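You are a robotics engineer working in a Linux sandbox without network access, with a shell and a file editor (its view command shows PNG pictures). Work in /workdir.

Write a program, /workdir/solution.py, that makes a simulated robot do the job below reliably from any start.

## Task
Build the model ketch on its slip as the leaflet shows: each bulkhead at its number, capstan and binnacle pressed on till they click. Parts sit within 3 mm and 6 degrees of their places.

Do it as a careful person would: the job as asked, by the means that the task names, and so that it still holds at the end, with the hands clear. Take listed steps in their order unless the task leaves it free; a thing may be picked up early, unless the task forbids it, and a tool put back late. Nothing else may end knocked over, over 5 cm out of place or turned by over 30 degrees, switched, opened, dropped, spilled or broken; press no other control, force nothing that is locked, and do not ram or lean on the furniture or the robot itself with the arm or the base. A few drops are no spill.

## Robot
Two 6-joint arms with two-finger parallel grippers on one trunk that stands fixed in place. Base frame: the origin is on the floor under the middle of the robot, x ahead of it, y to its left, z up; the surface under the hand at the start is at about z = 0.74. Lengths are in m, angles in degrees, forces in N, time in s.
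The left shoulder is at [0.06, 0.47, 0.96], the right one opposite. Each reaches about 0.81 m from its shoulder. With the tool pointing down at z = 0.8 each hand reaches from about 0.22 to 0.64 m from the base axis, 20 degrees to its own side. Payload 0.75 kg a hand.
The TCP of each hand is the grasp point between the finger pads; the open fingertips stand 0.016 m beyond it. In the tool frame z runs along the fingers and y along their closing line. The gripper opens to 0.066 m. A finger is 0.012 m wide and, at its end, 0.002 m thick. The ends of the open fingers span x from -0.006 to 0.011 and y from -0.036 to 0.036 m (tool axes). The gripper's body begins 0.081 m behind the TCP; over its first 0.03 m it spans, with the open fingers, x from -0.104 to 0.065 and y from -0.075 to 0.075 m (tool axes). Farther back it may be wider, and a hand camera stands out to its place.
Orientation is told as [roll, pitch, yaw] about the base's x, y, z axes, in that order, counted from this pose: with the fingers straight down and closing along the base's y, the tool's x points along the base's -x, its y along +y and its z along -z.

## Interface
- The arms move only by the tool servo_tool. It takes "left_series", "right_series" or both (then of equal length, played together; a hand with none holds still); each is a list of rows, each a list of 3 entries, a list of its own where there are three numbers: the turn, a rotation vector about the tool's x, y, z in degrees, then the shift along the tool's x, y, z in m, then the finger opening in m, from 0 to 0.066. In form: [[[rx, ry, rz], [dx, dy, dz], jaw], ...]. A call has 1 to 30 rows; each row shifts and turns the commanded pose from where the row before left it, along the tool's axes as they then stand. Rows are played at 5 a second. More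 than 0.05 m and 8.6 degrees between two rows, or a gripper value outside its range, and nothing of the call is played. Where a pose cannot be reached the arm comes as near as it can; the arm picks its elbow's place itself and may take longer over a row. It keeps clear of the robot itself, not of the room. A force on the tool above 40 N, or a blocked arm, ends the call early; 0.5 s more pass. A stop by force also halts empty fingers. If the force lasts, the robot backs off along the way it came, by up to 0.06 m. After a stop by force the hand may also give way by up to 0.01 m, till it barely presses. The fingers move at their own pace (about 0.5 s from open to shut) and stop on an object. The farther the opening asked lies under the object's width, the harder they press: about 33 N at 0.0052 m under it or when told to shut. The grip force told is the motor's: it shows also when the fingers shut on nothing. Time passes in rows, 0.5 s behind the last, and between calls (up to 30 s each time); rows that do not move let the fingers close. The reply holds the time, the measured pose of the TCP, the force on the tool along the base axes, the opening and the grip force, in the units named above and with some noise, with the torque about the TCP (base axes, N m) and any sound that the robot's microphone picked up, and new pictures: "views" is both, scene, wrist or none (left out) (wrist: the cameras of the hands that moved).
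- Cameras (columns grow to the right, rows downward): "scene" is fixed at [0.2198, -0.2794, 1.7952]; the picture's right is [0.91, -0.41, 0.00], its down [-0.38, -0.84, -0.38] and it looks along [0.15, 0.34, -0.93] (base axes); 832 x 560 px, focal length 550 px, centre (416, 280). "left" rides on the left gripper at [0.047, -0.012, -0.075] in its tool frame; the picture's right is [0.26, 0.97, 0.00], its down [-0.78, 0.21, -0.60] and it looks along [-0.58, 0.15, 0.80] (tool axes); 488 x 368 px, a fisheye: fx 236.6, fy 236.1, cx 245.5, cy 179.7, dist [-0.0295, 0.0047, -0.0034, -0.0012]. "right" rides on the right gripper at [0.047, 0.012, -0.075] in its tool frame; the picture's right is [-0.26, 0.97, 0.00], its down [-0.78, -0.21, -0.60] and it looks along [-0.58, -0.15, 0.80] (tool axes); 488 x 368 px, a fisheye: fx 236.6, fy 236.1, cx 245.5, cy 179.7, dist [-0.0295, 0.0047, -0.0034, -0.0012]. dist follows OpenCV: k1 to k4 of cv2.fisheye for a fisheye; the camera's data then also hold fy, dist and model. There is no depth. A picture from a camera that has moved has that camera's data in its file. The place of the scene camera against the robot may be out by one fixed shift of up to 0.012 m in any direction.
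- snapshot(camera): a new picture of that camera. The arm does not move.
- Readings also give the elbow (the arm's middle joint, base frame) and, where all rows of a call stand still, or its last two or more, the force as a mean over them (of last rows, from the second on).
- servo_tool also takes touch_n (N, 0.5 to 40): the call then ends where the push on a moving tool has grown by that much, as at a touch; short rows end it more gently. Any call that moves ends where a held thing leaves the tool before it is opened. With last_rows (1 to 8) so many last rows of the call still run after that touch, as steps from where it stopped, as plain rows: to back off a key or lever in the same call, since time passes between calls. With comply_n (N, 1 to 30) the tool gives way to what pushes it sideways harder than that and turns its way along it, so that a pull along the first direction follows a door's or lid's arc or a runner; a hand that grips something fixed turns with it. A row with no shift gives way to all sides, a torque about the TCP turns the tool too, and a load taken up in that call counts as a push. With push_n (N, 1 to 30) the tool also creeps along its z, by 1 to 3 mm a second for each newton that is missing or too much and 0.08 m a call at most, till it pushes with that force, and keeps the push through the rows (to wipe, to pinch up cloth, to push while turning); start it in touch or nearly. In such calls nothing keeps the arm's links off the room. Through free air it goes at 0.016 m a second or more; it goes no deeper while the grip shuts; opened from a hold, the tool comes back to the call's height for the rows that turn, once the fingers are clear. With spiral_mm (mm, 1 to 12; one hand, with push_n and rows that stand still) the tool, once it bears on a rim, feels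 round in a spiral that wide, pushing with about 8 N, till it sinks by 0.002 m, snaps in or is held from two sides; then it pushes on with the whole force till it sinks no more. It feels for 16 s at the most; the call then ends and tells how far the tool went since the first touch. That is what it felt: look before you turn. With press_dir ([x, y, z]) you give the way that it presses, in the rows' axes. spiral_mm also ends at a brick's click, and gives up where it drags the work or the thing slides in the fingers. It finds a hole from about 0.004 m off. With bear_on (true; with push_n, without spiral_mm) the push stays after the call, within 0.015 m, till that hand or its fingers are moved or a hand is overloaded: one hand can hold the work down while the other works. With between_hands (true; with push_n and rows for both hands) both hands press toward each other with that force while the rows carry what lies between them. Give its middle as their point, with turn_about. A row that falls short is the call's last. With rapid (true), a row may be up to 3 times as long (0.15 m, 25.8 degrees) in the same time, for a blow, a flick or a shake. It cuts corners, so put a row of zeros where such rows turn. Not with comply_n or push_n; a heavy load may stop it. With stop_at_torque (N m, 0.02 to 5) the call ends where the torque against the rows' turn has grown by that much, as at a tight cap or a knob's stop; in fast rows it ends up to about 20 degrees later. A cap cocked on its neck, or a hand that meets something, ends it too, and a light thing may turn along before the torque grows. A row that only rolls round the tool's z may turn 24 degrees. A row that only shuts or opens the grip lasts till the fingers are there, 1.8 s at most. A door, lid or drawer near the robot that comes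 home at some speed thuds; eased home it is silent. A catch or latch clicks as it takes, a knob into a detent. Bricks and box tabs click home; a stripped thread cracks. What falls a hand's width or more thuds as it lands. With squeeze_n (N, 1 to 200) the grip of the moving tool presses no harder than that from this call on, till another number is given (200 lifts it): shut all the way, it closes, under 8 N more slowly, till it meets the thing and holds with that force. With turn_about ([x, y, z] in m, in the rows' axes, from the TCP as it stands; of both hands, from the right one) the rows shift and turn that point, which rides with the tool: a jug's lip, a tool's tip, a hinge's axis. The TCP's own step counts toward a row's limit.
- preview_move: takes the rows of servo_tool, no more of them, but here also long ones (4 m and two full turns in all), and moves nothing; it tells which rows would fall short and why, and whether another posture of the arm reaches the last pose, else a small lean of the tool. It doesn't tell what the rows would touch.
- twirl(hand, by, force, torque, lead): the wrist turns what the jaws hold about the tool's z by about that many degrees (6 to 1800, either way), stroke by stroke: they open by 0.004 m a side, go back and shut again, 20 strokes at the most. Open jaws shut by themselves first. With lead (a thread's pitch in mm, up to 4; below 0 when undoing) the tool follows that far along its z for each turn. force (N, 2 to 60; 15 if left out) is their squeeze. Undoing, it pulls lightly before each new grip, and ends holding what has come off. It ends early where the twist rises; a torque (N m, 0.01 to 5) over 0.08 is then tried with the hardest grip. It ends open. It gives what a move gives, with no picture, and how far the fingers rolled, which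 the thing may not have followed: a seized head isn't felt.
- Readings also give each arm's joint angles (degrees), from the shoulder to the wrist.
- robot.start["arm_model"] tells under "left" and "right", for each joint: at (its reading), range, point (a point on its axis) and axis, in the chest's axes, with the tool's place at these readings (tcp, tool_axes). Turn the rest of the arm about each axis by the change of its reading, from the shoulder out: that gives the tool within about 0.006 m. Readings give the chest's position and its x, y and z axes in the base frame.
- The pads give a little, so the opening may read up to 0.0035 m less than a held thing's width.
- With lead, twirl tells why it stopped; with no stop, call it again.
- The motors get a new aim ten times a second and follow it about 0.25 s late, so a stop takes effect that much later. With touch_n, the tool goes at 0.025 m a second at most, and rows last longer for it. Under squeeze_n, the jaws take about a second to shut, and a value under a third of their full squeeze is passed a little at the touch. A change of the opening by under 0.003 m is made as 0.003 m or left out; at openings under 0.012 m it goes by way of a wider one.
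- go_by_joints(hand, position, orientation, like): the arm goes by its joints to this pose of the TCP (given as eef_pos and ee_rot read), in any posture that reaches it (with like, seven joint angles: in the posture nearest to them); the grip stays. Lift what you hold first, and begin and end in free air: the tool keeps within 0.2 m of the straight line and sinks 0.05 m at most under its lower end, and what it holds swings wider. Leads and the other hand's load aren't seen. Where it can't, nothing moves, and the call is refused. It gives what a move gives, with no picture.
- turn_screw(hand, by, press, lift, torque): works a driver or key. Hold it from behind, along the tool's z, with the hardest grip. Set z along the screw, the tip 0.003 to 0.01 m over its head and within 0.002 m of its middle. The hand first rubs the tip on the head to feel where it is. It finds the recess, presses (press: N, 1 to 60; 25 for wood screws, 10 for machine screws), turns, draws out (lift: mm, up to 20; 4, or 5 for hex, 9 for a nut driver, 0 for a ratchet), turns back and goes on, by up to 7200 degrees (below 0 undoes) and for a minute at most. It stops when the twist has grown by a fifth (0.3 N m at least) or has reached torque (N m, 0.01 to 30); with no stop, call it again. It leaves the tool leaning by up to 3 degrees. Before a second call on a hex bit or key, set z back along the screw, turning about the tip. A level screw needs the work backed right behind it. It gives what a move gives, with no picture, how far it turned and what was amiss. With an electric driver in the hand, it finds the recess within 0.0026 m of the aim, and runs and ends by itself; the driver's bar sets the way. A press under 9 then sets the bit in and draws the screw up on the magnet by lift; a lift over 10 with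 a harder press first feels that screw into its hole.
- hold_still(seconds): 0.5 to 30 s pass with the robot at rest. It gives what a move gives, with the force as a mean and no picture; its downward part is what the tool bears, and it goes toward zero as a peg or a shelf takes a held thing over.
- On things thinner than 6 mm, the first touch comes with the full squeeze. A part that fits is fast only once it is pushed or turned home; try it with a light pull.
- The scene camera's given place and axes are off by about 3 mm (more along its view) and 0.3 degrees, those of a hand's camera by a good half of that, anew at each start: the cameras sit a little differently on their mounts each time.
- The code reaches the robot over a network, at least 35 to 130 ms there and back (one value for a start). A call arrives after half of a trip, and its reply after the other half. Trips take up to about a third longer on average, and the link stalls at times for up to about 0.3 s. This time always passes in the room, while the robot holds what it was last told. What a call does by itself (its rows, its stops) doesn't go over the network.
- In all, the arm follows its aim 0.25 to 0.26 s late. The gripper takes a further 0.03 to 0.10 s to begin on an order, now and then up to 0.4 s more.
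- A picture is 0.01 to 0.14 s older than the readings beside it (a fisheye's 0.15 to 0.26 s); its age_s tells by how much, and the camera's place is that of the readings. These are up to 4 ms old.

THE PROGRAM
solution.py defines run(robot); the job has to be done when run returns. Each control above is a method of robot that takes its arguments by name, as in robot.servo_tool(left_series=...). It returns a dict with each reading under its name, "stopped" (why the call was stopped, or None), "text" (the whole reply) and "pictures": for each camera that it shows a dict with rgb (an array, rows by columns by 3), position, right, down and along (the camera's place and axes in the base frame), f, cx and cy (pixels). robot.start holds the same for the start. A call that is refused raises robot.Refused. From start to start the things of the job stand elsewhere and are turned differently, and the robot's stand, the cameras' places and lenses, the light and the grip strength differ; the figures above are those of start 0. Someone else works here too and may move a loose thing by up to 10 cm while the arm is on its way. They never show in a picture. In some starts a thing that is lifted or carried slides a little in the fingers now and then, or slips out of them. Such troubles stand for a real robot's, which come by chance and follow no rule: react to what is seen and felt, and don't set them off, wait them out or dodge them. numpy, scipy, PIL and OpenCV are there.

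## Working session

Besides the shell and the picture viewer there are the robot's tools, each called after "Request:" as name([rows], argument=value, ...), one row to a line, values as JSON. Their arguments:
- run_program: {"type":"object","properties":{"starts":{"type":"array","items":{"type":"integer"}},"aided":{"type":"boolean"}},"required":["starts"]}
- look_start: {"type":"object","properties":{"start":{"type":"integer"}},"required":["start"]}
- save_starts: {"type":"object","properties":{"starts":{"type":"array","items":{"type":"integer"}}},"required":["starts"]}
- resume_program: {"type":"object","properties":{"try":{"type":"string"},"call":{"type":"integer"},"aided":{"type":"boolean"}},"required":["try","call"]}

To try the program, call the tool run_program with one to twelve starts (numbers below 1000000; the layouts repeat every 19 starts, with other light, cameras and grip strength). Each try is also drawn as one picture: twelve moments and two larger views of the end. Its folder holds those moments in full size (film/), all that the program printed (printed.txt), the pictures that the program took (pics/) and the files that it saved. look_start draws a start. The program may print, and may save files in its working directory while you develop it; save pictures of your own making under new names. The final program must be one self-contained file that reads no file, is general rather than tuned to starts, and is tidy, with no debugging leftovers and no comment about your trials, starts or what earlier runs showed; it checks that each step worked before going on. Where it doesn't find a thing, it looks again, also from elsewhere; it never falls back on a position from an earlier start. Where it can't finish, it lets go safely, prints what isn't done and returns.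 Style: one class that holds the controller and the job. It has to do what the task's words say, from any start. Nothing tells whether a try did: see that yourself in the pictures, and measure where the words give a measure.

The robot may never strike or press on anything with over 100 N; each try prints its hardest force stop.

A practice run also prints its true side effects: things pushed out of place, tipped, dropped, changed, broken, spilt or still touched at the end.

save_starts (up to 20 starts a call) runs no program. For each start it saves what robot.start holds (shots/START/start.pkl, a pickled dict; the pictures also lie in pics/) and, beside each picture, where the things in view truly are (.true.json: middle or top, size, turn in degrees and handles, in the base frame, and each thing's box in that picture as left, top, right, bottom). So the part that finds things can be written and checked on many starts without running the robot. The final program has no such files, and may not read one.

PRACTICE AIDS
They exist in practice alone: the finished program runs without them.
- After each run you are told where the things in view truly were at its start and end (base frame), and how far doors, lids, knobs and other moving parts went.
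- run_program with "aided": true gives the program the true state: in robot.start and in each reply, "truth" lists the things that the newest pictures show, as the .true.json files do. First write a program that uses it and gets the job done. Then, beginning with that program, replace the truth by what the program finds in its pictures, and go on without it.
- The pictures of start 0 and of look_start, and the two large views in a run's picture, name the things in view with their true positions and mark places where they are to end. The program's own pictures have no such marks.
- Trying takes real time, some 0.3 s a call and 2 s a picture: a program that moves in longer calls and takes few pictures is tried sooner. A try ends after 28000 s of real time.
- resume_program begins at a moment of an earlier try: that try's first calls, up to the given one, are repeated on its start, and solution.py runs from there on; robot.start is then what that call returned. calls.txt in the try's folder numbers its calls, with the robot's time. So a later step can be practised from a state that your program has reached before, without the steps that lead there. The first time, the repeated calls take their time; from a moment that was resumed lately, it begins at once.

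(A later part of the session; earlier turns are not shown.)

View /workdir/v/a.png

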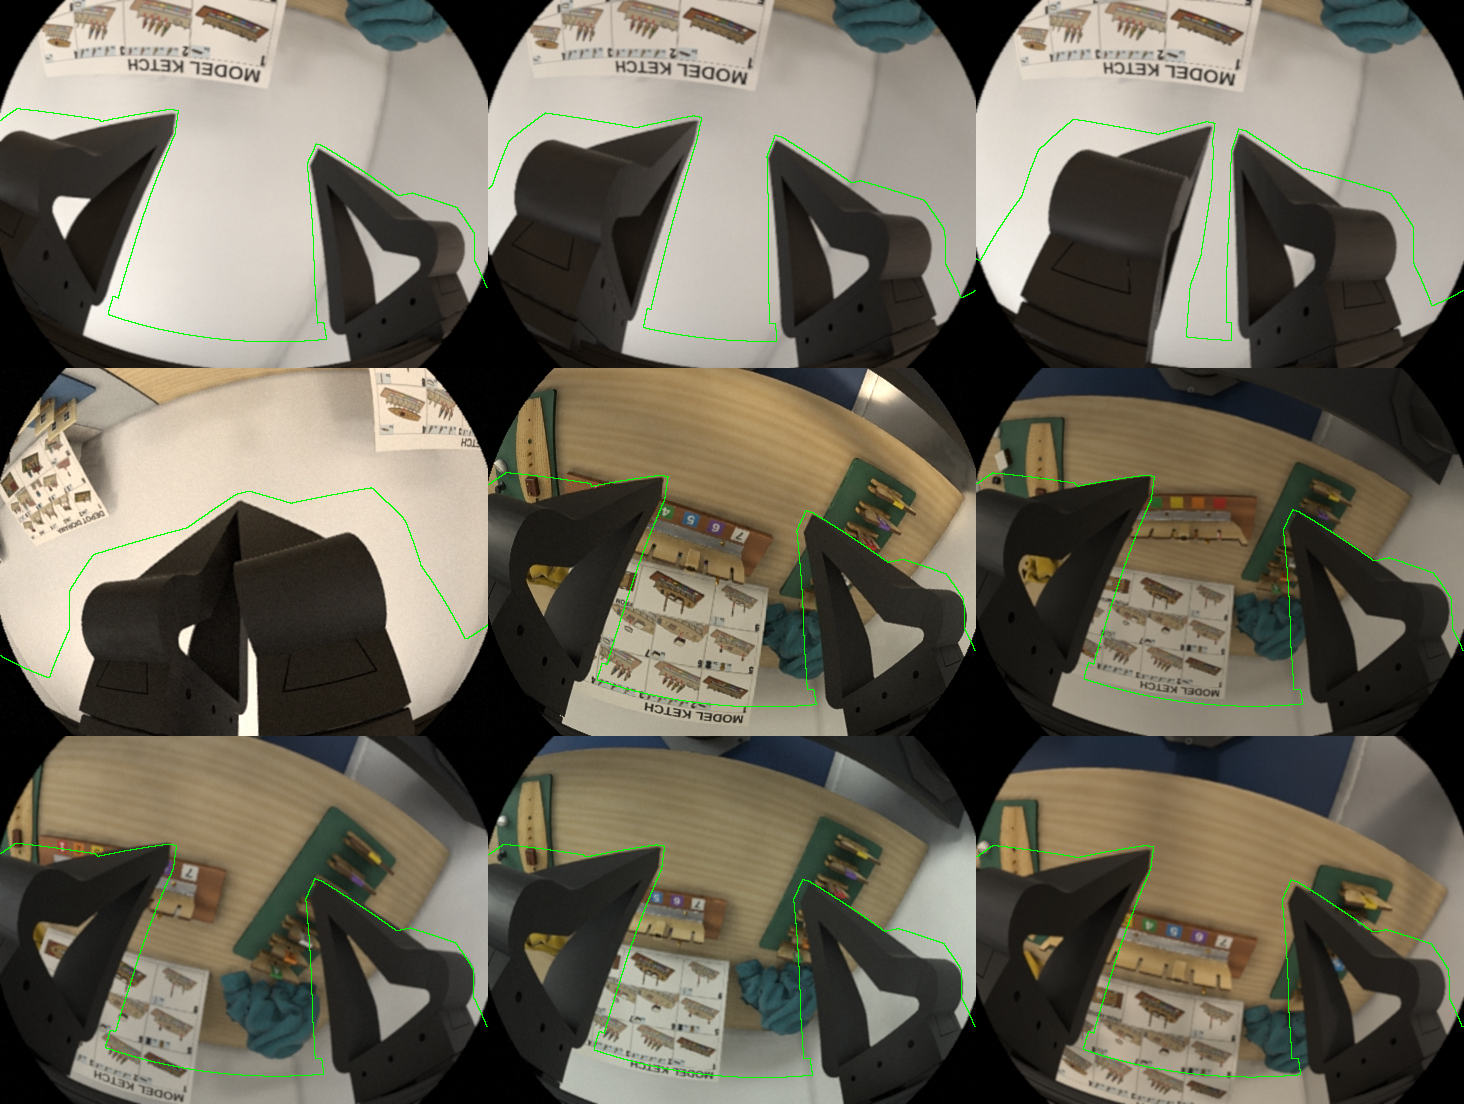

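```bash
cd /workdir; ls; ls dev src runs; cat src/geo.py
```

```text
dev
pics
runs
shots
solution.py
src
start0
v
dev:
a2.py
base0.py
base1.py
c1.py
c2.py
c3.py
e1.py
e2.py
e3.py
e4.py
e5.py
kin.py
kin0.py
lg.py
lib.py
mk.sh
mont.py
obs_slip.pkl
tools.py

runs:
002_start0
004_start0
004_start19
005_start0
005_start7
006_start0
007_start0

src:
fit.py
geo.py
import time
from types import SimpleNamespace as Record

import cv2
import numpy as np
from scipy.spatial import ConvexHull
from scipy.spatial.transform import Rotation

MM = 1e-3
DEG = np.pi / 180
X, Y, Z = np.eye(3)


# ---------------------------------------------------------------- poses

def unit(v):
    v = np.asarray(v, float)
    return v / np.maximum(np.linalg.norm(v, axis=-1, keepdims=True), 1e-12)


def turn(vector):
    """Rotation matrix of a rotation vector."""
    return cv2.Rodrigues(np.asarray(vector, float).reshape(3, 1))[0]


def turn_of(matrix):
    """Rotation vector of a rotation matrix or pose."""
    return Rotation.from_matrix(matrix[:3, :3]).as_rotvec()


def pose(place=(0, 0, 0), axes=None):
    out = np.eye(4)
    out[:3, 3] = place
    if axes is not None:
        out[:3, :3] = axes
    return out


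def flat_pose(x, y, z, yaw):
    return pose((x, y, z), turn(Z * yaw))


def inverse(T):
    return pose(-T[:3, :3].T @ T[:3, 3], T[:3, :3].T)


def apply(T, points):
    return np.asarray(points) @ T[:3, :3].T + T[:3, 3]


def shifted(T, shift):
    return pose(T[:3, 3] + shift, T[:3, :3])


def nudged(T, step):
    """The pose shifted by step[:3] and turned about its own origin by step[3:], in the outer axes."""
    return pose(T[:3, 3] + step[:3], turn(step[3:]) @ T[:3, :3])


def difference(A, B):
    """The step that nudges pose B to pose A."""
    return np.r_[A[:3, 3] - B[:3, 3], turn_of(A[:3, :3] @ B[:3, :3].T)]


def yaw_of(T):
    return np.arctan2(T[1, 0], T[0, 0])


def wrap(angle):
    return (angle + np.pi) % (2 * np.pi) - np.pi


# ---------------------------------------------------------------- shapes
# A shape is a list of edges (two ends, the normals of the two faces, sharp or not) to be matched with pictures,
# and a list of convex blocks that hide what lies behind them. Sizes are given in mm.

def block(points):
    points = np.asarray(points, float) * MM
    planes = ConvexHull(points).equations
    planes = planes[np.unique(planes.round(5), axis=0, return_index=True)[1]]
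    centre = (points.min(0) + points.max(0)) / 2
    return Record(normals=planes[:, :3], offsets=planes[:, 3], centre=centre,
                  radius=np.linalg.norm(points - centre, axis=1).max())


def piece(a, b, n1, n2, sharp, blocks=()):
    count = len(a)
    wide = [np.broadcast_to(np.asarray(v, float), (count, 3)) for v in (a, b, n1, n2)]
    return Record(a=wide[0] * MM, b=wide[1] * MM, n1=wide[2], n2=wide[3],
                  sharp=np.broadcast_to(sharp, count), blocks=list(blocks))


def join(*pieces):
    arrays = {key: np.concatenate([getattr(p, key) for p in pieces]) for key in ('a', 'b', 'n1', 'n2', 'sharp')}
    return Record(**arrays, blocks=[b for p in pieces for b in p.blocks])


def prism(outline, low, high, axes=(X, Y, Z)):
    """An outline in the plane of the first two axes, drawn out along the third."""
    outline = np.asarray(outline, float)
    ahead = np.roll(outline, -1, 0) - outline
    sense = np.sign(np.sum(outline[:, 0] * ahead[:, 1] - outline[:, 1] * ahead[:, 0]))
    u, v, w = axes
    side = unit(sense * (np.outer(ahead[:, 1], u) - np.outer(ahead[:, 0], v)))
    ring = np.outer(outline[:, 0], u) + np.outer(outline[:, 1], v)
    foot, top, before = ring + low * w, ring + high * w, np.roll(side, 1, 0)
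    return join(piece(foot, np.roll(foot, -1, 0), side, -w, True, [block(np.r_[foot, top])]),
                piece(top, np.roll(top, -1, 0), side, w, True),
                piece(foot, top, side, before, np.sum(side * before, 1) < 0.5))


def rectangle(x0, x1, y0, y1):
    return [(x0, y0), (x1, y0), (x1, y1), (x0, y1)]


def box(x0, x1, y0, y1, z0, z1):
    return prism(rectangle(x0, x1, y0, y1), z0, z1)


def circle(x, y, radius, count=16):
    angle = np.arange(count) * 2 * np.pi / count
    return np.c_[x + radius * np.cos(angle), y + radius * np.sin(angle)]


def mark(outline, level, axes=(X, Y, Z)):
    """An outline on a face whose normal is the third axis."""
    outline = np.asarray(outline, float)
    ring = np.outer(outline[:, 0], axes[0]) + np.outer(outline[:, 1], axes[1]) + level * axes[2]
    return piece(ring, np.roll(ring, -1, 0), axes[2], axes[2], True)


def loft(rings, convex=False):
    """A closed body through rings of equally many points, each running counter-clockwise, from the bottom up."""
    rings = np.asarray(rings, float)
    ahead = np.roll(rings, -1, 1)
    faces = unit(np.cross(ahead[1:] - rings[:-1], rings[1:] - ahead[:-1]))
    cap = np.broadcast_to(Z, (1,) + faces.shape[1:])
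    below, above, before = np.r_[-cap, faces], np.r_[faces, cap], np.roll(faces, 1, 1)
    bands = [rings] if convex else [rings[i:i + 2] for i in range(len(rings) - 1)]
    blocks = [block(band.reshape(-1, 3)) for band in bands if np.ptp(band[..., 2]) > 0.01]
    rows = [v.reshape(-1, 3) for v in (rings, ahead, below, above, rings[:-1], rings[1:], faces, before)]
    return join(piece(*rows[:4], np.sum(rows[2] * rows[3], 1) < 0.5, blocks),
                piece(*rows[4:], np.sum(rows[6] * rows[7], 1) < 0.5))


def lathe(profile, x=0.0, y=0.0, count=24, convex=False):
    """A turned body from (radius, height) pairs."""
    return loft([np.c_[circle(x, y, r, count), np.full(count, z)] for r, z in profile], convex)


def screen(points):
    """A convex block that only hides things."""
    none = np.zeros((0, 3))
    return piece(none, none, none, none, False, [block(points)])


def hidden(shape, eye, points, slack=0.7 * MM):
    """Which points the shape hides from the eye, all in the shape's frame."""
    rays = points - eye
    length = np.linalg.norm(rays, axis=1)
    rays = rays / length[:, None]
    out = np.zeros(len(points), bool)
    for b in shape.blocks:
        to_centre = b.centre - eye
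        along = rays @ to_centre
        near = np.flatnonzero(~out & (to_centre @ to_centre - along ** 2 < b.radius ** 2) & (along - b.radius < length))
        if len(near):
            slope = rays[near] @ b.normals.T
            with np.errstate(divide='ignore', invalid='ignore'):
                reach = -(b.normals @ eye + b.offsets + 0.08 * MM) / slope
            enter = np.where(slope < 0, reach, 0).max(1)
            leave = np.where(slope >= 0, reach, np.inf).min(1)
            out[near] = (enter < leave) & (enter < length[near] - slack)
    return out


# ---------------------------------------------------------------- pictures

def make_view(picture):
    """A picture with its camera, ready for measuring."""
    axes = Rotation.from_matrix(np.column_stack([picture[k] for k in ('right', 'down', 'along')])).as_matrix()
    rgb = np.ascontiguousarray(picture['rgb'])
    fisheye = picture.get('model') == 'fisheye'
    return Record(rgb=rgb, smooth=cv2.GaussianBlur(rgb.astype(np.float32), (0, 0), 0.6), fisheye=fisheye,
                  focal=np.array([picture['f'], picture.get('fy', picture['f'])], float),
                  centre=np.array([picture['cx'], picture['cy']], float) - 0.5,
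                  dist=np.asarray(picture['dist'], float) if fisheye else None,
                  told=pose(picture['position'], axes), pose=pose(picture['position'], axes), screens=[])


def bend(view, angle):
    k, a2 = view.dist, angle * angle
    return angle * (1 + a2 * (k[0] + a2 * (k[1] + a2 * (k[2] + a2 * k[3]))))


def project(view, points):
    """Pixels of points that are given in the camera's frame."""
    if not view.fisheye:
        return points[..., :2] / np.maximum(points[..., 2:], 1e-3) * view.focal + view.centre
    radius = np.maximum(np.linalg.norm(points[..., :2], axis=-1, keepdims=True), 1e-9)
    angle = np.minimum(np.arctan2(radius, points[..., 2:]), 1.4)
    return points[..., :2] / radius * bend(view, angle) * view.focal + view.centre


def pixel_rays(view, pixels):
    """Directions of pixels in the camera's frame."""
    flat = (np.asarray(pixels, float) - view.centre) / view.focal
    if not view.fisheye:
        return unit(np.concatenate([flat, np.ones(flat.shape[:-1] + (1,))], -1))
    radius = np.maximum(np.linalg.norm(flat, axis=-1, keepdims=True), 1e-9)
    angle = radius.copy()
    for _ in range(6):
        angle = np.minimum(angle * radius / bend(view, angle), 1.4)
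    return np.concatenate([flat / radius * np.sin(angle), np.cos(angle)], -1)


def in_picture(view, pixels, margin=4):
    height, width = view.rgb.shape[:2]
    inside = (pixels >= margin).all(-1) & (pixels[..., 0] < width - margin) & (pixels[..., 1] < height - margin)
    if view.fisheye:
        inside &= np.linalg.norm(pixels - view.centre, axis=-1) < 0.485 * width - margin
    return inside


def sample(image, pixels):
    """The image's values at pixels, of any array shape."""
    flat = np.asarray(pixels, np.float32).reshape(-1, 2)
    count = len(flat)
    grid = np.resize(flat, ((count + 1023) // 1024 * 1024, 2)).reshape(-1, 1024, 2)
    values = cv2.remap(image, grid, None, cv2.INTER_LINEAR, borderMode=cv2.BORDER_REPLICATE)
    return values.reshape((-1,) + image.shape[2:])[:count].reshape(np.shape(pixels)[:-1] + image.shape[2:])


def edge_points(view, shape, T, others=(), spacing=4.0, apart=2.2):
    """Points on the edges of a shape that the camera sees. T and the others' poses are in the camera's frame."""
    eye = inverse(T)[:3, 3]
    sight = unit(eye - (shape.a + shape.b) / 2)
    f1, f2 = np.sum(shape.n1 * sight, 1), np.sum(shape.n2 * sight, 1)
    edges = np.flatnonzero(np.where(shape.sharp, np.maximum(f1, f2) > 0.03, f1 * f2 < 0))
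    a, b = shape.a[edges], shape.b[edges]
    ra, rb = unit(a - eye), unit(b - eye)
    size = np.arccos(np.clip(np.sum(ra * rb, 1), -1, 1)) * view.focal[0] / spacing
    count = np.diff(np.r_[0, np.round(np.cumsum(size))]).astype(int)
    which = np.repeat(np.arange(len(edges)), count)
    share = (np.arange(len(which)) - np.repeat(np.cumsum(count) - count, count) + 0.5) / count[which]
    da, db = np.linalg.norm(a - eye, axis=1)[which], np.linalg.norm(b - eye, axis=1)[which]
    share = share * da / (share * da + (1 - share) * db)
    points = a[which] + share[:, None] * (b - a)[which]
    ahead = unit(b - a)[which]
    seen = apply(T, points)
    pixels = project(view, seen)
    keep = np.flatnonzero(in_picture(view, pixels) & (seen[:, 2] > 0.01))
    keep = keep[~hidden(shape, eye, points[keep])]
    tangent = unit(project(view, apply(T, points[keep] + 0.1 * MM * ahead[keep])) - pixels[keep])
    normal = np.c_[-tangent[:, 1], tangent[:, 0]]
    free = np.ones(len(keep), bool)
    for other, place in list(others) + view.screens:
        back = inverse(place)
        free[free] = ~hidden(other, back[:3, 3], apply(back, seen[keep[free]]))
    keep, tangent, normal = keep[free], tangent[free], normal[free]
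    gap = pixels[keep][None] - pixels[keep][:, None]
    across, along = np.abs(np.einsum('ijk,ik->ij', gap, normal)), np.abs(np.einsum('ijk,ik->ij', gap, tangent))
    crowded = ((across < apart) & (across > 0.3 + 0.25 * along) & (along < 0.6 * spacing)).any(1)
    keep, normal = keep[~crowded], normal[~crowded]
    return Record(points=points[keep], pixels=pixels[keep], normal=normal, edge=edges[which[keep]], share=share[keep])


def edge_profiles(view, pixels, normal, reach):
    """How fast the colour changes across an edge, in steps of half a pixel to either side of it."""
    offsets = np.arange(-reach - 1, reach + 1.01, 0.5)
    tangent = np.c_[normal[:, 1], -normal[:, 0]]
    line = pixels[:, None] + offsets[None, :, None] * normal[:, None]
    colour = sum(sample(view.smooth, line + side * tangent[:, None]) for side in (-1.0, 0.0, 1.0)) / 3
    return offsets[1:-1], np.linalg.norm(colour[:, 2:] - colour[:, :-2], axis=-1)


def find_edges(view, pixels, normal, reach):
    """The offset to the likeliest edge along each normal, and a weight for it (0 where there is none)."""
    offsets, slope = edge_profiles(view, pixels, normal, reach)
    mid, left, right = slope[:, 1:-1], slope[:, :-2], slope[:, 2:]
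    offsets = offsets[1:-1]
    peak = (mid >= left) & (mid > right) & (mid > 4)
    merit = peak * mid / (mid + 15) * np.exp(-0.5 * (offsets / (0.6 * reach)) ** 2)
    rows, best = np.arange(len(pixels)), merit.argmax(1)
    m, l, r = mid[rows, best], left[rows, best], right[rows, best]
    offset = offsets[best] + 0.25 * (l - r) / np.minimum(l + r - 2 * m, -1e-6)
    found = peak[rows, best]
    return np.where(found, offset, 0), found * m * m / (m * m + 150)
```

```bash
cd /workdir; cat src/fit.py; cat dev/tools.py; cat dev/kin.py; cat dev/lg.py; cat dev/mont.py; cat dev/mk.sh
```

```text
# ---------------------------------------------------------------- fitting shapes to pictures

def edge_gradients(view, seen, normal):
    """How far each edge point moves along its normal (pixels) as it moves in the camera's frame."""
    here = project(view, seen)
    return np.stack([np.sum((project(view, seen + 1e-5 * axis) - here) * normal, 1) for axis in (X, Y, Z)], 1) / 1e-5


def fit_shape(view, shape, T, spread, others=(), reaches=(5, 3, 2), prior=None, spacing=4.0):
    """Pull a shape's pose (camera frame) onto the picture's edges.

    spread (6 x k) holds the steps by which the prior pose may be off, as columns of one standard deviation."""
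    prior = T if prior is None else prior
    amount = np.linalg.lstsq(spread, difference(T, prior), rcond=None)[0]
    T = nudged(prior, spread @ amount)
    for reach in reaches:
        edges = edge_points(view, shape, T, others, spacing, apart=min(2.2, 0.55 * spacing))
        if len(edges.points) < 8:
            return Record(pose=T, share=0.0, count=0, merit=0.0, cov=spread @ spread.T)
        offset, strength = find_edges(view, edges.pixels, edges.normal, reach)
        goal = edges.pixels + offset[:, None] * edges.normal
        for scale in np.array([0.5, 0.3, 0.2, 0.2]) * reach:
            seen = apply(T, edges.points)
            miss = np.sum((goal - project(view, seen)) * edges.normal, 1)
            gradient = edge_gradients(view, seen, edges.normal)
            rows = np.c_[gradient, np.cross(seen - T[:3, 3], gradient)] @ spread
            weight = strength / (1 + (miss / scale) ** 2) ** 2 * spacing / 4
            information = rows.T @ (rows * weight[:, None]) + np.eye(len(amount))
            amount = amount + np.linalg.solve(information, rows.T @ (weight * miss) - amount)
            T = nudged(prior, spread @ amount)
    agree = (strength > 0.2) * np.exp(-0.5 * (miss / 0.7) ** 2)
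    return Record(pose=T, share=agree.mean(), count=len(miss), merit=agree.sum() / (len(miss) + 10),
                  cov=spread @ np.linalg.inv(information) @ spread.T)


def edge_maps(view, width):
    """For eight directions, how strong an edge lies near each pixel."""
    gx, gy = (cv2.Sobel(view.smooth, cv2.CV_32F, *d) / 8 for d in ((1, 0), (0, 1)))
    xx, xy, yy = (gx * gx).sum(2), (gx * gy).sum(2), (gy * gy).sum(2)
    size = np.sqrt(xx + yy)
    twice = np.arctan2(2 * xy, xx - yy)
    maps = []
    for k in range(8):
        strong = (size / (size + 12) * np.maximum(np.cos(twice - k * np.pi / 4), 0) ** 2).astype(np.float32)
        maps.append(cv2.GaussianBlur(strong, (0, 0), width) - cv2.GaussianBlur(strong, (0, 0), 4 * width))
    return np.array(maps)


def edge_scores(view, maps, seen, normal):
    """Mean edge strength for each candidate; seen is candidates x points x 3."""
    pixels = project(view, seen)
    column, row = np.moveaxis(np.round(pixels).astype(int), -1, 0)
    direction = np.round(np.arctan2(normal[:, 1], normal[:, 0]) * 8 / np.pi).astype(int) % 8
    values = maps[direction, np.clip(row, 0, maps.shape[1] - 1), np.clip(column, 0, maps.shape[2] - 1)]
    return (values * in_picture(view, pixels)).mean(1)


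def seek_shape(view, shape, T, spread, others=(), tries=4, spacing=4.0, draws=3000):
    """Fit a shape whose pose (camera frame) may be off by many pixels."""
    edges = edge_points(view, shape, T, others, spacing)
    starts = [T]
    if len(edges.points) >= 8:
        pick = np.linspace(0, len(edges.points) - 1, min(len(edges.points), 160)).astype(int)
        arms, normal = edges.points[pick] @ T[:3, :3].T, edges.normal[pick]
        gradient = edge_gradients(view, arms + T[:3, 3], normal)
        rows = np.c_[gradient, np.cross(arms, gradient)] @ spread
        metric = rows.T @ rows / len(rows)
        random = np.random.default_rng(0)
        amounts = random.normal(size=(draws, spread.shape[1])) * 1.3
        for width in (3.0, 2.0, 1.3):
            steps = amounts @ spread.T
            seen = np.einsum('kij,nj->kni', Rotation.from_rotvec(steps[:, 3:]).as_matrix(), arms)
            score = edge_scores(view, edge_maps(view, width), seen + T[:3, 3] + steps[:, None, :3], normal)
            ranked = amounts[np.argsort(-score * np.exp(-0.02 * np.sum(amounts ** 2, 1)))]
            best = []
            while len(ranked) and len(best) < (tries if width < 1.5 else 12):
                best.append(ranked[0])
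                gap = ranked - ranked[0]
                ranked = ranked[np.sum(gap @ metric * gap, 1) > 2 * width ** 2]
            near = np.linalg.cholesky(np.linalg.inv(metric / (0.45 * width) ** 2 + 2 * np.eye(len(metric))))
            amounts = np.repeat(best, draws // 24, 0)
            amounts = np.r_[best, amounts + random.normal(size=amounts.shape) @ near.T]
        starts += [nudged(T, spread @ amount) for amount in best]
    fits = [fit_shape(view, shape, start, spread, others, (4, 2.5), T, 1.5 * spacing) for start in starts]
    return fit_shape(view, shape, max(fits, key=lambda f: f.merit).pose, spread, others, (3, 2, 2), T, spacing)


def swing(T, pivot, shift, angle):
    """The spread of a pose that may shift and may turn about a pivot; the columns are steps for nudged()."""
    arm = T[:3, 3] - pivot
    columns = [np.r_[s * axis, 0, 0, 0] for s, axis in zip(np.broadcast_to(shift, 3), (X, Y, Z)) if s]
    columns += [np.r_[np.cross(axis, arm), axis] * a for a, axis in zip(np.broadcast_to(angle, 3), (X, Y, Z)) if a]
    return np.array(columns).T
import sys,pickle,json
sys.path[:0]=['/workdir/src','/workdir/dev']
from lib import *
from mont import mont
from lg import shots
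np.set_printoptions(precision=3,suppress=True,linewidth=170)
def rectify(view,T,u,v,level,axes=(X,Y,Z),res=5,grid=10):
    """T: object pose in camera frame; u,v ranges in mm; v runs upward"""
    uu,vv=np.meshgrid(np.arange(u[0],u[1],1/res),np.arange(v[1],v[0],-1/res))
    P=(uu[...,None]*axes[0]+vv[...,None]*axes[1]+level*axes[2])*MM
    px=project(view,apply(T,P)).astype(np.float32)
    im=cv2.remap(view.rgb[:,:,::-1],px,None,cv2.INTER_CUBIC)
    return im
def gridify(im,u,v,res,grid=10):
    im=np.ascontiguousarray(im.astype(np.uint8));o=im.copy()
    for a in range(int(np.ceil(u[0]/grid))*grid,int(u[1]),grid):
        x=int(round((a-u[0])*res));cv2.line(o,(x,0),(x,im.shape[0]),(255,255,0),1)
    for a in range(int(np.ceil(v[0]/grid))*grid,int(v[1]),grid):
        y=int(round((v[1]-a)*res));cv2.line(o,(0,y),(im.shape[1],y),(255,255,0),1)
    im=cv2.addWeighted(im,.7,o,.3,0)
    for a in range(int(np.ceil(u[0]/grid))*grid,int(u[1]),grid):
        cv2.putText(im,str(a),(int((a-u[0])*res)+1,12),0,.38,(255,0,255),1,cv2.LINE_AA)
    for a in range(int(np.ceil(v[0]/grid))*grid,int(v[1]),grid):
        cv2.putText(im,str(a),(1,int((v[1]-a)*res)-1),0,.38,(255,0,255),1,cv2.LINE_AA)
    return im
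def overlay(view,items,scale=2,crop=None,spacing=3.0):
    im=cv2.resize(view.rgb[:,:,::-1],None,fx=scale,fy=scale,interpolation=cv2.INTER_CUBIC)
    for k,(sh,T) in enumerate(items):
        e=edge_points(view,sh,T,[o for j,o in enumerate(items) if j!=k],spacing=spacing,apart=0)
        for p in e.pixels:
            cv2.circle(im,tuple(((p+.5)*scale*16-8).astype(int)),16,[(0,255,0),(255,0,255),(255,255,0),(0,0,255)][k%4],-1,cv2.LINE_AA,4)
    if crop is not None:
        x0,y0,x1,y1=[int(c*scale) for c in crop]; im=im[max(y0,0):y1,max(x0,0):x1]
    return im
def bundle(make,par,obs,free,iters=4,reach=2,verbose=True,spacing=3.0,fixpose=False):
    """obs: list of Record(view,pose[,others]); make(par)->shape; per-view free pose; shared shape parameters"""
    for it in range(iters):
        sh=make(par);alt=[make({**par,k:par[k]+0.02}) for k in free]
        H=np.eye(len(free))/3.0**2;g=np.zeros(len(free));back=[];res=[]
        for o in obs:
            v=o.view;T=o.pose
            e=edge_points(v,sh,T,getattr(o,'others',()),spacing,apart=3.0)
            if len(e.points)<8: back.append(None);continue
            off,w=find_edges(v,e.pixels,e.normal,reach);w=w/(1+(off/(0.25*reach))**2)**2
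            seen=apply(T,e.points);G=edge_gradients(v,seen,e.normal)
            Jp=np.c_[G,np.cross(seen-T[:3,3],G)]
            pt=lambda s:s.a[e.edge]+e.share[:,None]*(s.b-s.a)[e.edge]
            Js=np.stack([np.sum(((pt(a)-e.points)@T[:3,:3].T)*G,1)/0.02 for a in alt],1) if free else np.zeros((len(w),0))
            A=Jp.T@(Jp*w[:,None])+np.diag([1e4]*3+[1e2]*3)*(1e9 if fixpose else 1);B=Jp.T@(Js*w[:,None]);b=Jp.T@(w*off)
            Ai=np.linalg.inv(A);H+=Js.T@(Js*w[:,None])-B.T@Ai@B;g+=Js.T@(w*off)-B.T@Ai@b;back.append((Ai,B,b));res.append(off[w>0.1])
        d=np.linalg.solve(H,g)
        for k,x in zip(free,d): par[k]+=x
        for o,bk in zip(obs,back):
            if bk: o.pose=nudged(o.pose,bk[0]@(bk[2]-bk[1]@d))
    res=np.concatenate(res)
    if verbose: print('rms %.3f n %d'%(res.std(),len(res)),' '.join('%s=%.2f(%.2f)'%(k,par[k],s*.3) for k,s in zip(free,np.sqrt(np.diag(np.linalg.inv(H))))))
    return par
# finger mask from the per-pixel maximum over many pictures
def still_mask(S):
    m=np.percentile(np.array([s['pic']['rgb'].max(2) for s in S]),85,axis=0)<105
    return m
from kin import rpy,fk,ik,qread
def finger_screen(w):
    ps=[]
    for s in(-1,1):
        for pts in ([(x,y,h) for h,xs,ys in((-21,(-4,8),(-1,3)),(0,(-12,11),(0,11)),(30,(-26,17),(2,27)),(48,(-31,19),(3,31))) for x in xs for y in ys],
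                    [(x,y,h) for h,xs in((29,(10,18)),(38,(10,28)),(50,(10,28)),(58,(10,23))) for x in xs for y in(3,31)],
                    [(x,y,h) for x in(-28,23) for y in(4,32) for h in(46,80)]):
            ps.append(screen([(x,s*(y+w/2/MM),-h) for x,y,h in pts]))
    ps.append(screen([(x,y,-h) for x in(-38,25) for y in(-76,76) for h in(69,100)]))
    return join(*ps)
def hand_view(s):
    v=make_view(s['pic']);h=s['cam'];r=s['rep']
    v.tool=inverse(v.pose)@pose(r[h+'_eef_pos'],rpy(*r[h+'_ee_rot']));v.w=r[h+'_width']
    v.screens=[(finger_screen(v.w),v.tool)]
    return v
def show_mask(v):
    px=np.stack(np.meshgrid(np.arange(488),np.arange(368)),-1).reshape(-1,2)
    sh,T=v.screens[0];B=inverse(T)
    m=hidden(sh,B[:3,3],apply(B,pixel_rays(v,px)*.5)).reshape(368,488)
    im=v.rgb[:,:,::-1].copy();im[m&(cv2.erode(m.astype(np.uint8),np.ones((3,3)))==0)]=(0,255,0);return im
import numpy as np
from scipy.spatial.transform import Rotation as Rot
R0=np.diag([-1.,1,-1])
def rpy(r,p,y): return Rot.from_euler('xyz',[r,p,y],degrees=True).as_matrix()@R0
def Rz(a): c,s=np.cos(a),np.sin(a); return np.array([[c,-s,0],[s,c,0],[0,0,1.]])
def Ry(a): c,s=np.cos(a),np.sin(a); return np.array([[c,0,s],[0,1.,0],[-s,0,c]])
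# q: 6 joints, sign convention of the right arm (left: j1,j4,j6 negated)
SH={'left':np.array([.06,.47,.96]),'right':np.array([.06,-.47,.96])}
def qread(rep,h):
    q=np.radians(np.delete(rep[h+'_joint angles'],2))
    return q*np.array([-1,1,1,-1,1,-1]) if h=='left' else q
def fk(h,q,frames=False):
    p=SH[h].copy();R=Rz(q[0]);fr=[(p.copy(),R[:,2])]
    R=R@Ry(q[1]);fr.append((p.copy(),R[:,1]));p=p+R@[.05955,0,.3]
    R=R@Ry(q[2]);fr.append((p.copy(),R[:,1]));p=p+R@[0,0,.3]
    R=R@Rz(q[3]);fr.append((p.copy(),R[:,2]))
    R=R@Ry(q[4]);fr.append((p.copy(),R[:,1]))
    R=R@Rz(q[5]);fr.append((p.copy(),R[:,2]));p=p+R@[0,0,.1997]
    return (p,R,fr) if frames else (p,R)
def jac(h,q):
    p,R,fr=fk(h,q,True)
    return np.array([np.r_[np.cross(a,p-o),a] for o,a in fr]).T
L1=np.hypot(.05955,.3);A1=np.arctan2(.05955,.3)
def ik(h,p,R):
    w=p-R[:,2]*.1997-SH[h];q1=np.arctan2(w[1],w[0]);r=np.hypot(w[0],w[1]);d=np.hypot(r,w[2])
    if d>L1+.3: return None
    a=np.arccos((L1**2+d*d-.09)/(2*L1*d));b=np.arccos((d*d-L1**2-.09)/(2*L1*.3))
    q2=np.arctan2(r,w[2])-a-A1;q3=b+A1
    M=(Rz(q1)@Ry(q2+q3)).T@R
    return np.array([q1,q2,q3,np.arctan2(M[1,2],M[0,2]),np.arccos(M[2,2]),np.arctan2(M[2,1],-M[2,0])])
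import pickle,numpy as np,cv2,sys
def shots(run):
    L=pickle.load(open(f'/workdir/runs/{run}/log.pkl','rb'));out=[];last=None
    for t,r,c in L:
        if 'time_s' in r: last=r
        if t!='start' and r.get('pictures'):
            for cam,p in r['pictures'].items(): out.append(dict(tag=t,cam=cam,pic=p,rep=last,cmd=c))
    return out
import sys,cv2,numpy as np
def mont(ims,cols,scale=1.0,labels=None):
    ims=[cv2.resize(i,None,fx=scale,fy=scale,interpolation=cv2.INTER_CUBIC if scale>1 else cv2.INTER_AREA) for i in ims]
    h=max(i.shape[0] for i in ims); w=max(i.shape[1] for i in ims)
    rows=(len(ims)+cols-1)//cols
    out=np.zeros((rows*h,cols*w,3),np.uint8)
    for k,i in enumerate(ims):
        i=i.copy()
        if labels: cv2.putText(i,str(labels[k]),(4,16),0,0.5,(0,255,255),1,cv2.LINE_AA)
        out[k//cols*h:k//cols*h+i.shape[0],k%cols*w:k%cols*w+i.shape[1]]=i
    return out
if __name__=='__main__':
    out,cols,scale=sys.argv[1],int(sys.argv[2]),float(sys.argv[3])
    cv2.imwrite(out,mont([cv2.imread(f) for f in sys.argv[4:]],cols,scale,[f.split('/')[-1] for f in sys.argv[4:]]))
cd /workdir; cat src/geo.py src/fit.py $( [ -f src/kit.py ] && echo src/kit.py ) > dev/lib.py
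```

```bash
cd /workdir; cat dev/base1.py | sed -n 30,200p; cat dev/e3.py; cat dev/c1.py; cat dev/c2.py; cat dev/c3.py
```

```text
    return np.array([q1,q2,q3,np.arctan2(M[1,2],M[0,2]),np.arccos(M[2,2]),np.arctan2(M[2,1],-M[2,0])])
import pickle, time, cv2, os, sys
class X:
    def __init__(s,robot):
        s.r=robot; s.last=robot.start; s.log=[]
        s.cmd={h:s.meas(h) for h in('left','right')}
        s.jaw={h:0.066 for h in('left','right')}
        s.keep('start',robot.start)
        s.T={t['name']+(str(t['size'][1]) if t['name']=='bulkhead' else ''):t for t in robot.start.get('truth',[])}
    def meas(s,h): return np.array(s.last[h+'_eef_pos']),rpy(*s.last[h+'_ee_rot'])
    def keep(s,tag,rep):
        s.log.append((tag,dict(rep),{h:(s.cmd[h][0].copy(),s.cmd[h][1].copy()) for h in s.cmd}))
    def save(s): pickle.dump(s.log,open('log.pkl','wb'))
    def rows(s,h,p,R,jaw,step=0.03,ang=7):
        p0,Ra=s.cmd[h]; rv=Rot.from_matrix(Ra.T@R).as_rotvec(degrees=True)
        n=int(max(1,np.ceil(np.linalg.norm(p-p0)/step),np.ceil(np.linalg.norm(rv)/ang)))
        out=[];Rc=Ra
        for i in range(n):
            out.append([(rv/n).tolist(),(Rc.T@(p-p0)/n).tolist(),jaw]); Rc=Rc@Rot.from_rotvec(rv/n,degrees=True).as_matrix()
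        return out
    def go(s,h,p,R,jaw=None,step=0.03,ang=7,tag='',still=0,**kw):
        p=np.array(p,float); jaw=s.jaw[h] if jaw is None else jaw; s.jaw[h]=jaw
        q=ik(h,p,R)
        if q is None or q[1]>np.radians(68) or q[2]<np.radians(25): print('unreachable',tag,p); return None
        rows=s.rows(h,p,R,jaw,step,ang)+[[[0,0,0],[0,0,0],jaw]]*still
        for i in range(0,len(rows),30):
            s.last=s.r.servo_tool(**{h+'_series':rows[i:i+30]},**kw)
        s.cmd[h]=(p,R); m,Rm=s.meas(h)
        extra=[l for l in s.last['text'].split('\n') if not l.startswith(('left_','right_','chest','time_s')) and 'joints allow' not in l]
        print(tag,h,'t',s.last['time_s'],'cmd',p.round(4),'err',((m-p)*1000).round(1),Rot.from_matrix(Rm@R.T).as_rotvec(degrees=True).round(1),'F',s.last[h+'_wrist_force'],'w',s.last[h+'_width'],s.last['stopped'],extra)
        s.keep(tag,s.last)
        if any('reach' in e for e in extra) or s.last['stopped']: s.cmd[h]=(m,Rm)
        return s.last
    def snap(s,c,tag=''):
        rep=s.r.snapshot(camera=c); s.keep(tag+':'+c,rep); return rep
    def shot(s,h,p,R,tag='',**kw):
        if s.go(h,p,R,still=2,tag=tag,**kw): s.snap(h,tag)
def run(robot):
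    x=X(robot)
    c=np.array(x.T['keel building slip']['centre']);cx,cy=c[:2]
    x.go('right',[0.3,-0.45,1.0],rpy(0,0,0))
    print(robot.preview_move(right_series=[[[0,0,0],[0,0,0.01],0.066]])['text'])
    x.snap('scene')
    if cx<0.45:
        x.go('left',[cx,cy+.2,.95],rpy(0,0,0))
        for dx,z in((0.047,0.875),(0.0,0.87),(0.02,0.93)):
            for dy in (0.18,0.11,0.05,0,-0.05,-0.1):
                x.shot('left',[cx+dx,cy+dy,z],rpy(-10 if dy<0 else 0,0,0),'slip')
        for yaw in(-45,-90,-130,45,80):
            for dy in(0.12,0.03):
                x.shot('left',[cx,cy+dy,.88],rpy(0,0,yaw),'slip')
        x.go('left',[cx,cy+.2,.95],rpy(0,0,0))
        for yaw in (0,-45,-90,45,90):
            x.shot('left',[0.33,0.44,.84],rpy(0,0,yaw),'rack')
            x.shot('left',[0.47,0.45,.84],rpy(0,0,yaw),'rack')
        x.go('left',[0.3,0.45,1.0],rpy(0,0,0))
        d=np.array(x.T['ship deck']['centre'])
        x.go('right',[d[0]-.1,d[1],.98],rpy(0,0,0))
        for dx in(-0.1,-0.05,0,0.05,0.1,0.15):
            x.shot('right',[d[0]+dx,d[1]+0.02,.81],rpy(0,0,0),'deck')
        x.shot('right',[d[0]+.04,d[1],.90],rpy(0,0,0),'deck')
        for dx in(-0.08,0,0.06,0.12):
            x.shot('right',[d[0]+dx,d[1]+0.02,.83],rpy(0,0,90),'deck')
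        x.go('right',[0.33,-0.3,.92],rpy(0,0,90))
        for yaw in(90,45,0,-45):
            x.shot('right',[0.35,-0.30,.795],rpy(0,0,yaw),'dinghy')
        for yaw in(-45,0,45,90):
            x.shot('right',[0.25,-0.35,.80],rpy(0,0,yaw),'cabin')
        x.go('right',[0.41,-0.32,.92],rpy(0,0,90))
        x.shot('right',[0.41,-0.32,.83],rpy(0,0,90),'caps')
        x.shot('right',[0.39,-0.34,.79],rpy(0,-30,45),'caps')
        x.shot('right',[0.37,-0.33,.79],rpy(0,-30,0),'caps')
        x.go('right',[0.37,-0.33,.9],rpy(0,-30,0))
        x.go('right',[0.4,-0.48,.9],rpy(0,-30,50))
        x.shot('right',[0.46,-0.40,.84],rpy(0,-50,50),'mast')
        x.shot('right',[0.46,-0.40,.88],rpy(0,-60,50),'mast')
        x.shot('right',[0.43,-0.43,.82],rpy(0,-50,50),'mast')
    else:
        x.go('left',[cx-.08,cy+.1,.95],rpy(0,0,0))
        for pitch,dx,z in((-35,-0.05,0.82),(-55,-0.035,0.83),(-55,-0.08,0.81)):
            for dy in (0.16,0.08,0,-0.06,-0.12):
                x.shot('left',[cx+dx,cy+dy,z],rpy(0,pitch,-10 if dy<0 else 0),'slip')
        x.go('left',[cx-.1,cy+.1,.95],rpy(0,0,0))
        x.go('left',[0.3,0.45,1.0],rpy(0,0,0))
        x.go('right',[cx-.1,cy-.15,.95],rpy(0,0,0))
        for pitch,dx,z in((-35,-0.05,0.82),(-55,-0.035,0.83)):
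            for dy in (-0.16,-0.1,-0.04):
                x.shot('right',[cx+dx,cy+dy,z],rpy(0,pitch,20),'slip')
        x.go('right',[cx-.1,cy-.15,.95],rpy(0,0,0))
    x.save(); print('\n'*3000)
from tools import *
def slip0(p):
    ps=[box(-190,190,-50,50,0,p['h'])]
    for k in range(7):
        x=p['x4']+p['pitch']*(3-k)
        for s in(-1,1): ps.append(mark(rectangle(x-p['w'],x+p['w'],s*p['y']-p['w'],s*p['y']+p['w']),p['h']))
    ps.append(screen([(x,y,z) for x in(-165,150) for y in(-4,4) for z in(13,85)]))
    return join(*ps)
par=dict(h=12.,x4=-10.,pitch=42.,w=12.5,y=35.5)
obs=[];t0=time.time()
for run,T in (('005_start0',flat_pose(.552,.097,.74,-87*DEG)),('005_start7',flat_pose(.418,.085,.74,-89*DEG))):
    for i,s in enumerate(shots(run)):
        if not s['tag'].startswith('slip'): continue
        v=make_view(s['pic']);T0=inverse(v.pose)@T
        f=seek_shape(v,slip0(par),T0,swing(T0,np.zeros(3),5*MM,2.5*DEG))
        d=difference(T@inverse(f.pose),v.pose)

        obs.append(Record(view=v,pose=f.pose,share=f.share,run=run,i=i,s=s,world=T))
print(time.time()-t0)
pickle.dump(obs,open('/workdir/dev/obs_slip.pkl','wb'))
par=bundle(slip0,par,obs,list(par))
pickle.dump(obs,open('/workdir/dev/obs_slip.pkl','wb'))
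o={(x.run[-1],x.i):x for x in obs}
ims=[]
for a,u in (((('0',6),('0',7)),(-175,-15)),((('0',10),('0',21)),(10,170))):
    ims.append(np.hstack([gridify(rectify(o[k].view,o[k].pose,u,(0,110),3,axes=(X,Z,-Y),res=5),u,(0,110),5) for k in a]))
cv2.imwrite('/workdir/v/a.png',np.vstack(ims))
o=o
cv2.imwrite('/workdir/v/b.png',mont([o[k].view.rgb[::-1,::-1,::-1] for k in (('7',2),('7',4),('7',20),('7',19))],2,1.7))
from tools import *
from kin import rpy
from scipy.optimize import least_squares
S=shots('006_start0')
def cam(i):
    v=make_view(S[i]['pic']);h=S[i]['cam'];r=S[i]['rep']
    return v,inverse(v.pose)@pose(r[h+'_eef_pos'],rpy(*r[h+'_ee_rot'])),r[h+'_width']/2
def tri(name,pts):
    def f(P):
        out=[]
        for i,s,u in pts:
            v,C,w=cam(i);out+=list(project(v,apply(C,[P[0],s*(w+P[1]),P[2]]))-((np.array(u)+.5)/1.5-.5))
        return out
    r=least_squares(f,[0,0,0]);print(name,r.x/MM,np.abs(r.fun).max())
tri('A+',[(0,1,(477,224)),(4,1,(431,211)),(8,1,(396,201))])
tri('A-',[(0,-1,(262,171)),(4,-1,(314,181)),(8,-1,(353,190))])
tri('A',[(0,1,(477,224)),(4,1,(431,211)),(8,1,(396,201)),(0,-1,(262,171)),(4,-1,(314,181)),(8,-1,(353,190))])
tri('B+',[(0,1,(466,249)),(4,1,(421,237)),(8,1,(385,228))])
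tri('knee in',[(0,1,(597,326)),(4,1,(537,311)),(8,1,(480,302))])
tri('knee out',[(0,1,(675,326)),(4,1,(640,325)),(8,1,(600,318)),(10,1,(574,312))])
tri('knee out-',[(4,-1,(98,211)),(8,-1,(167,225)),(10,-1,(220,236))])
tri('base',[(0,1,(502,497)),(4,1,(445,502)),(8,1,(397,504))])
tri('base out',[(4,1,(671,475)),(8,1,(636,487)),(10,1,(606,494))])
from tools import *
S=shots('006_start0')
ims=[show_mask(hand_view(S[i])) for i in(0,4,8,11)]
for s in(1,2,3,4,5):
    d=pickle.load(open(f'/workdir/shots/{s}/start.pkl','rb'))
    ims.append(show_mask(hand_view(dict(pic=d['pictures']['left'],cam='left',rep=d))))
cv2.imwrite('/workdir/v/a.png',mont(ims,3))
```

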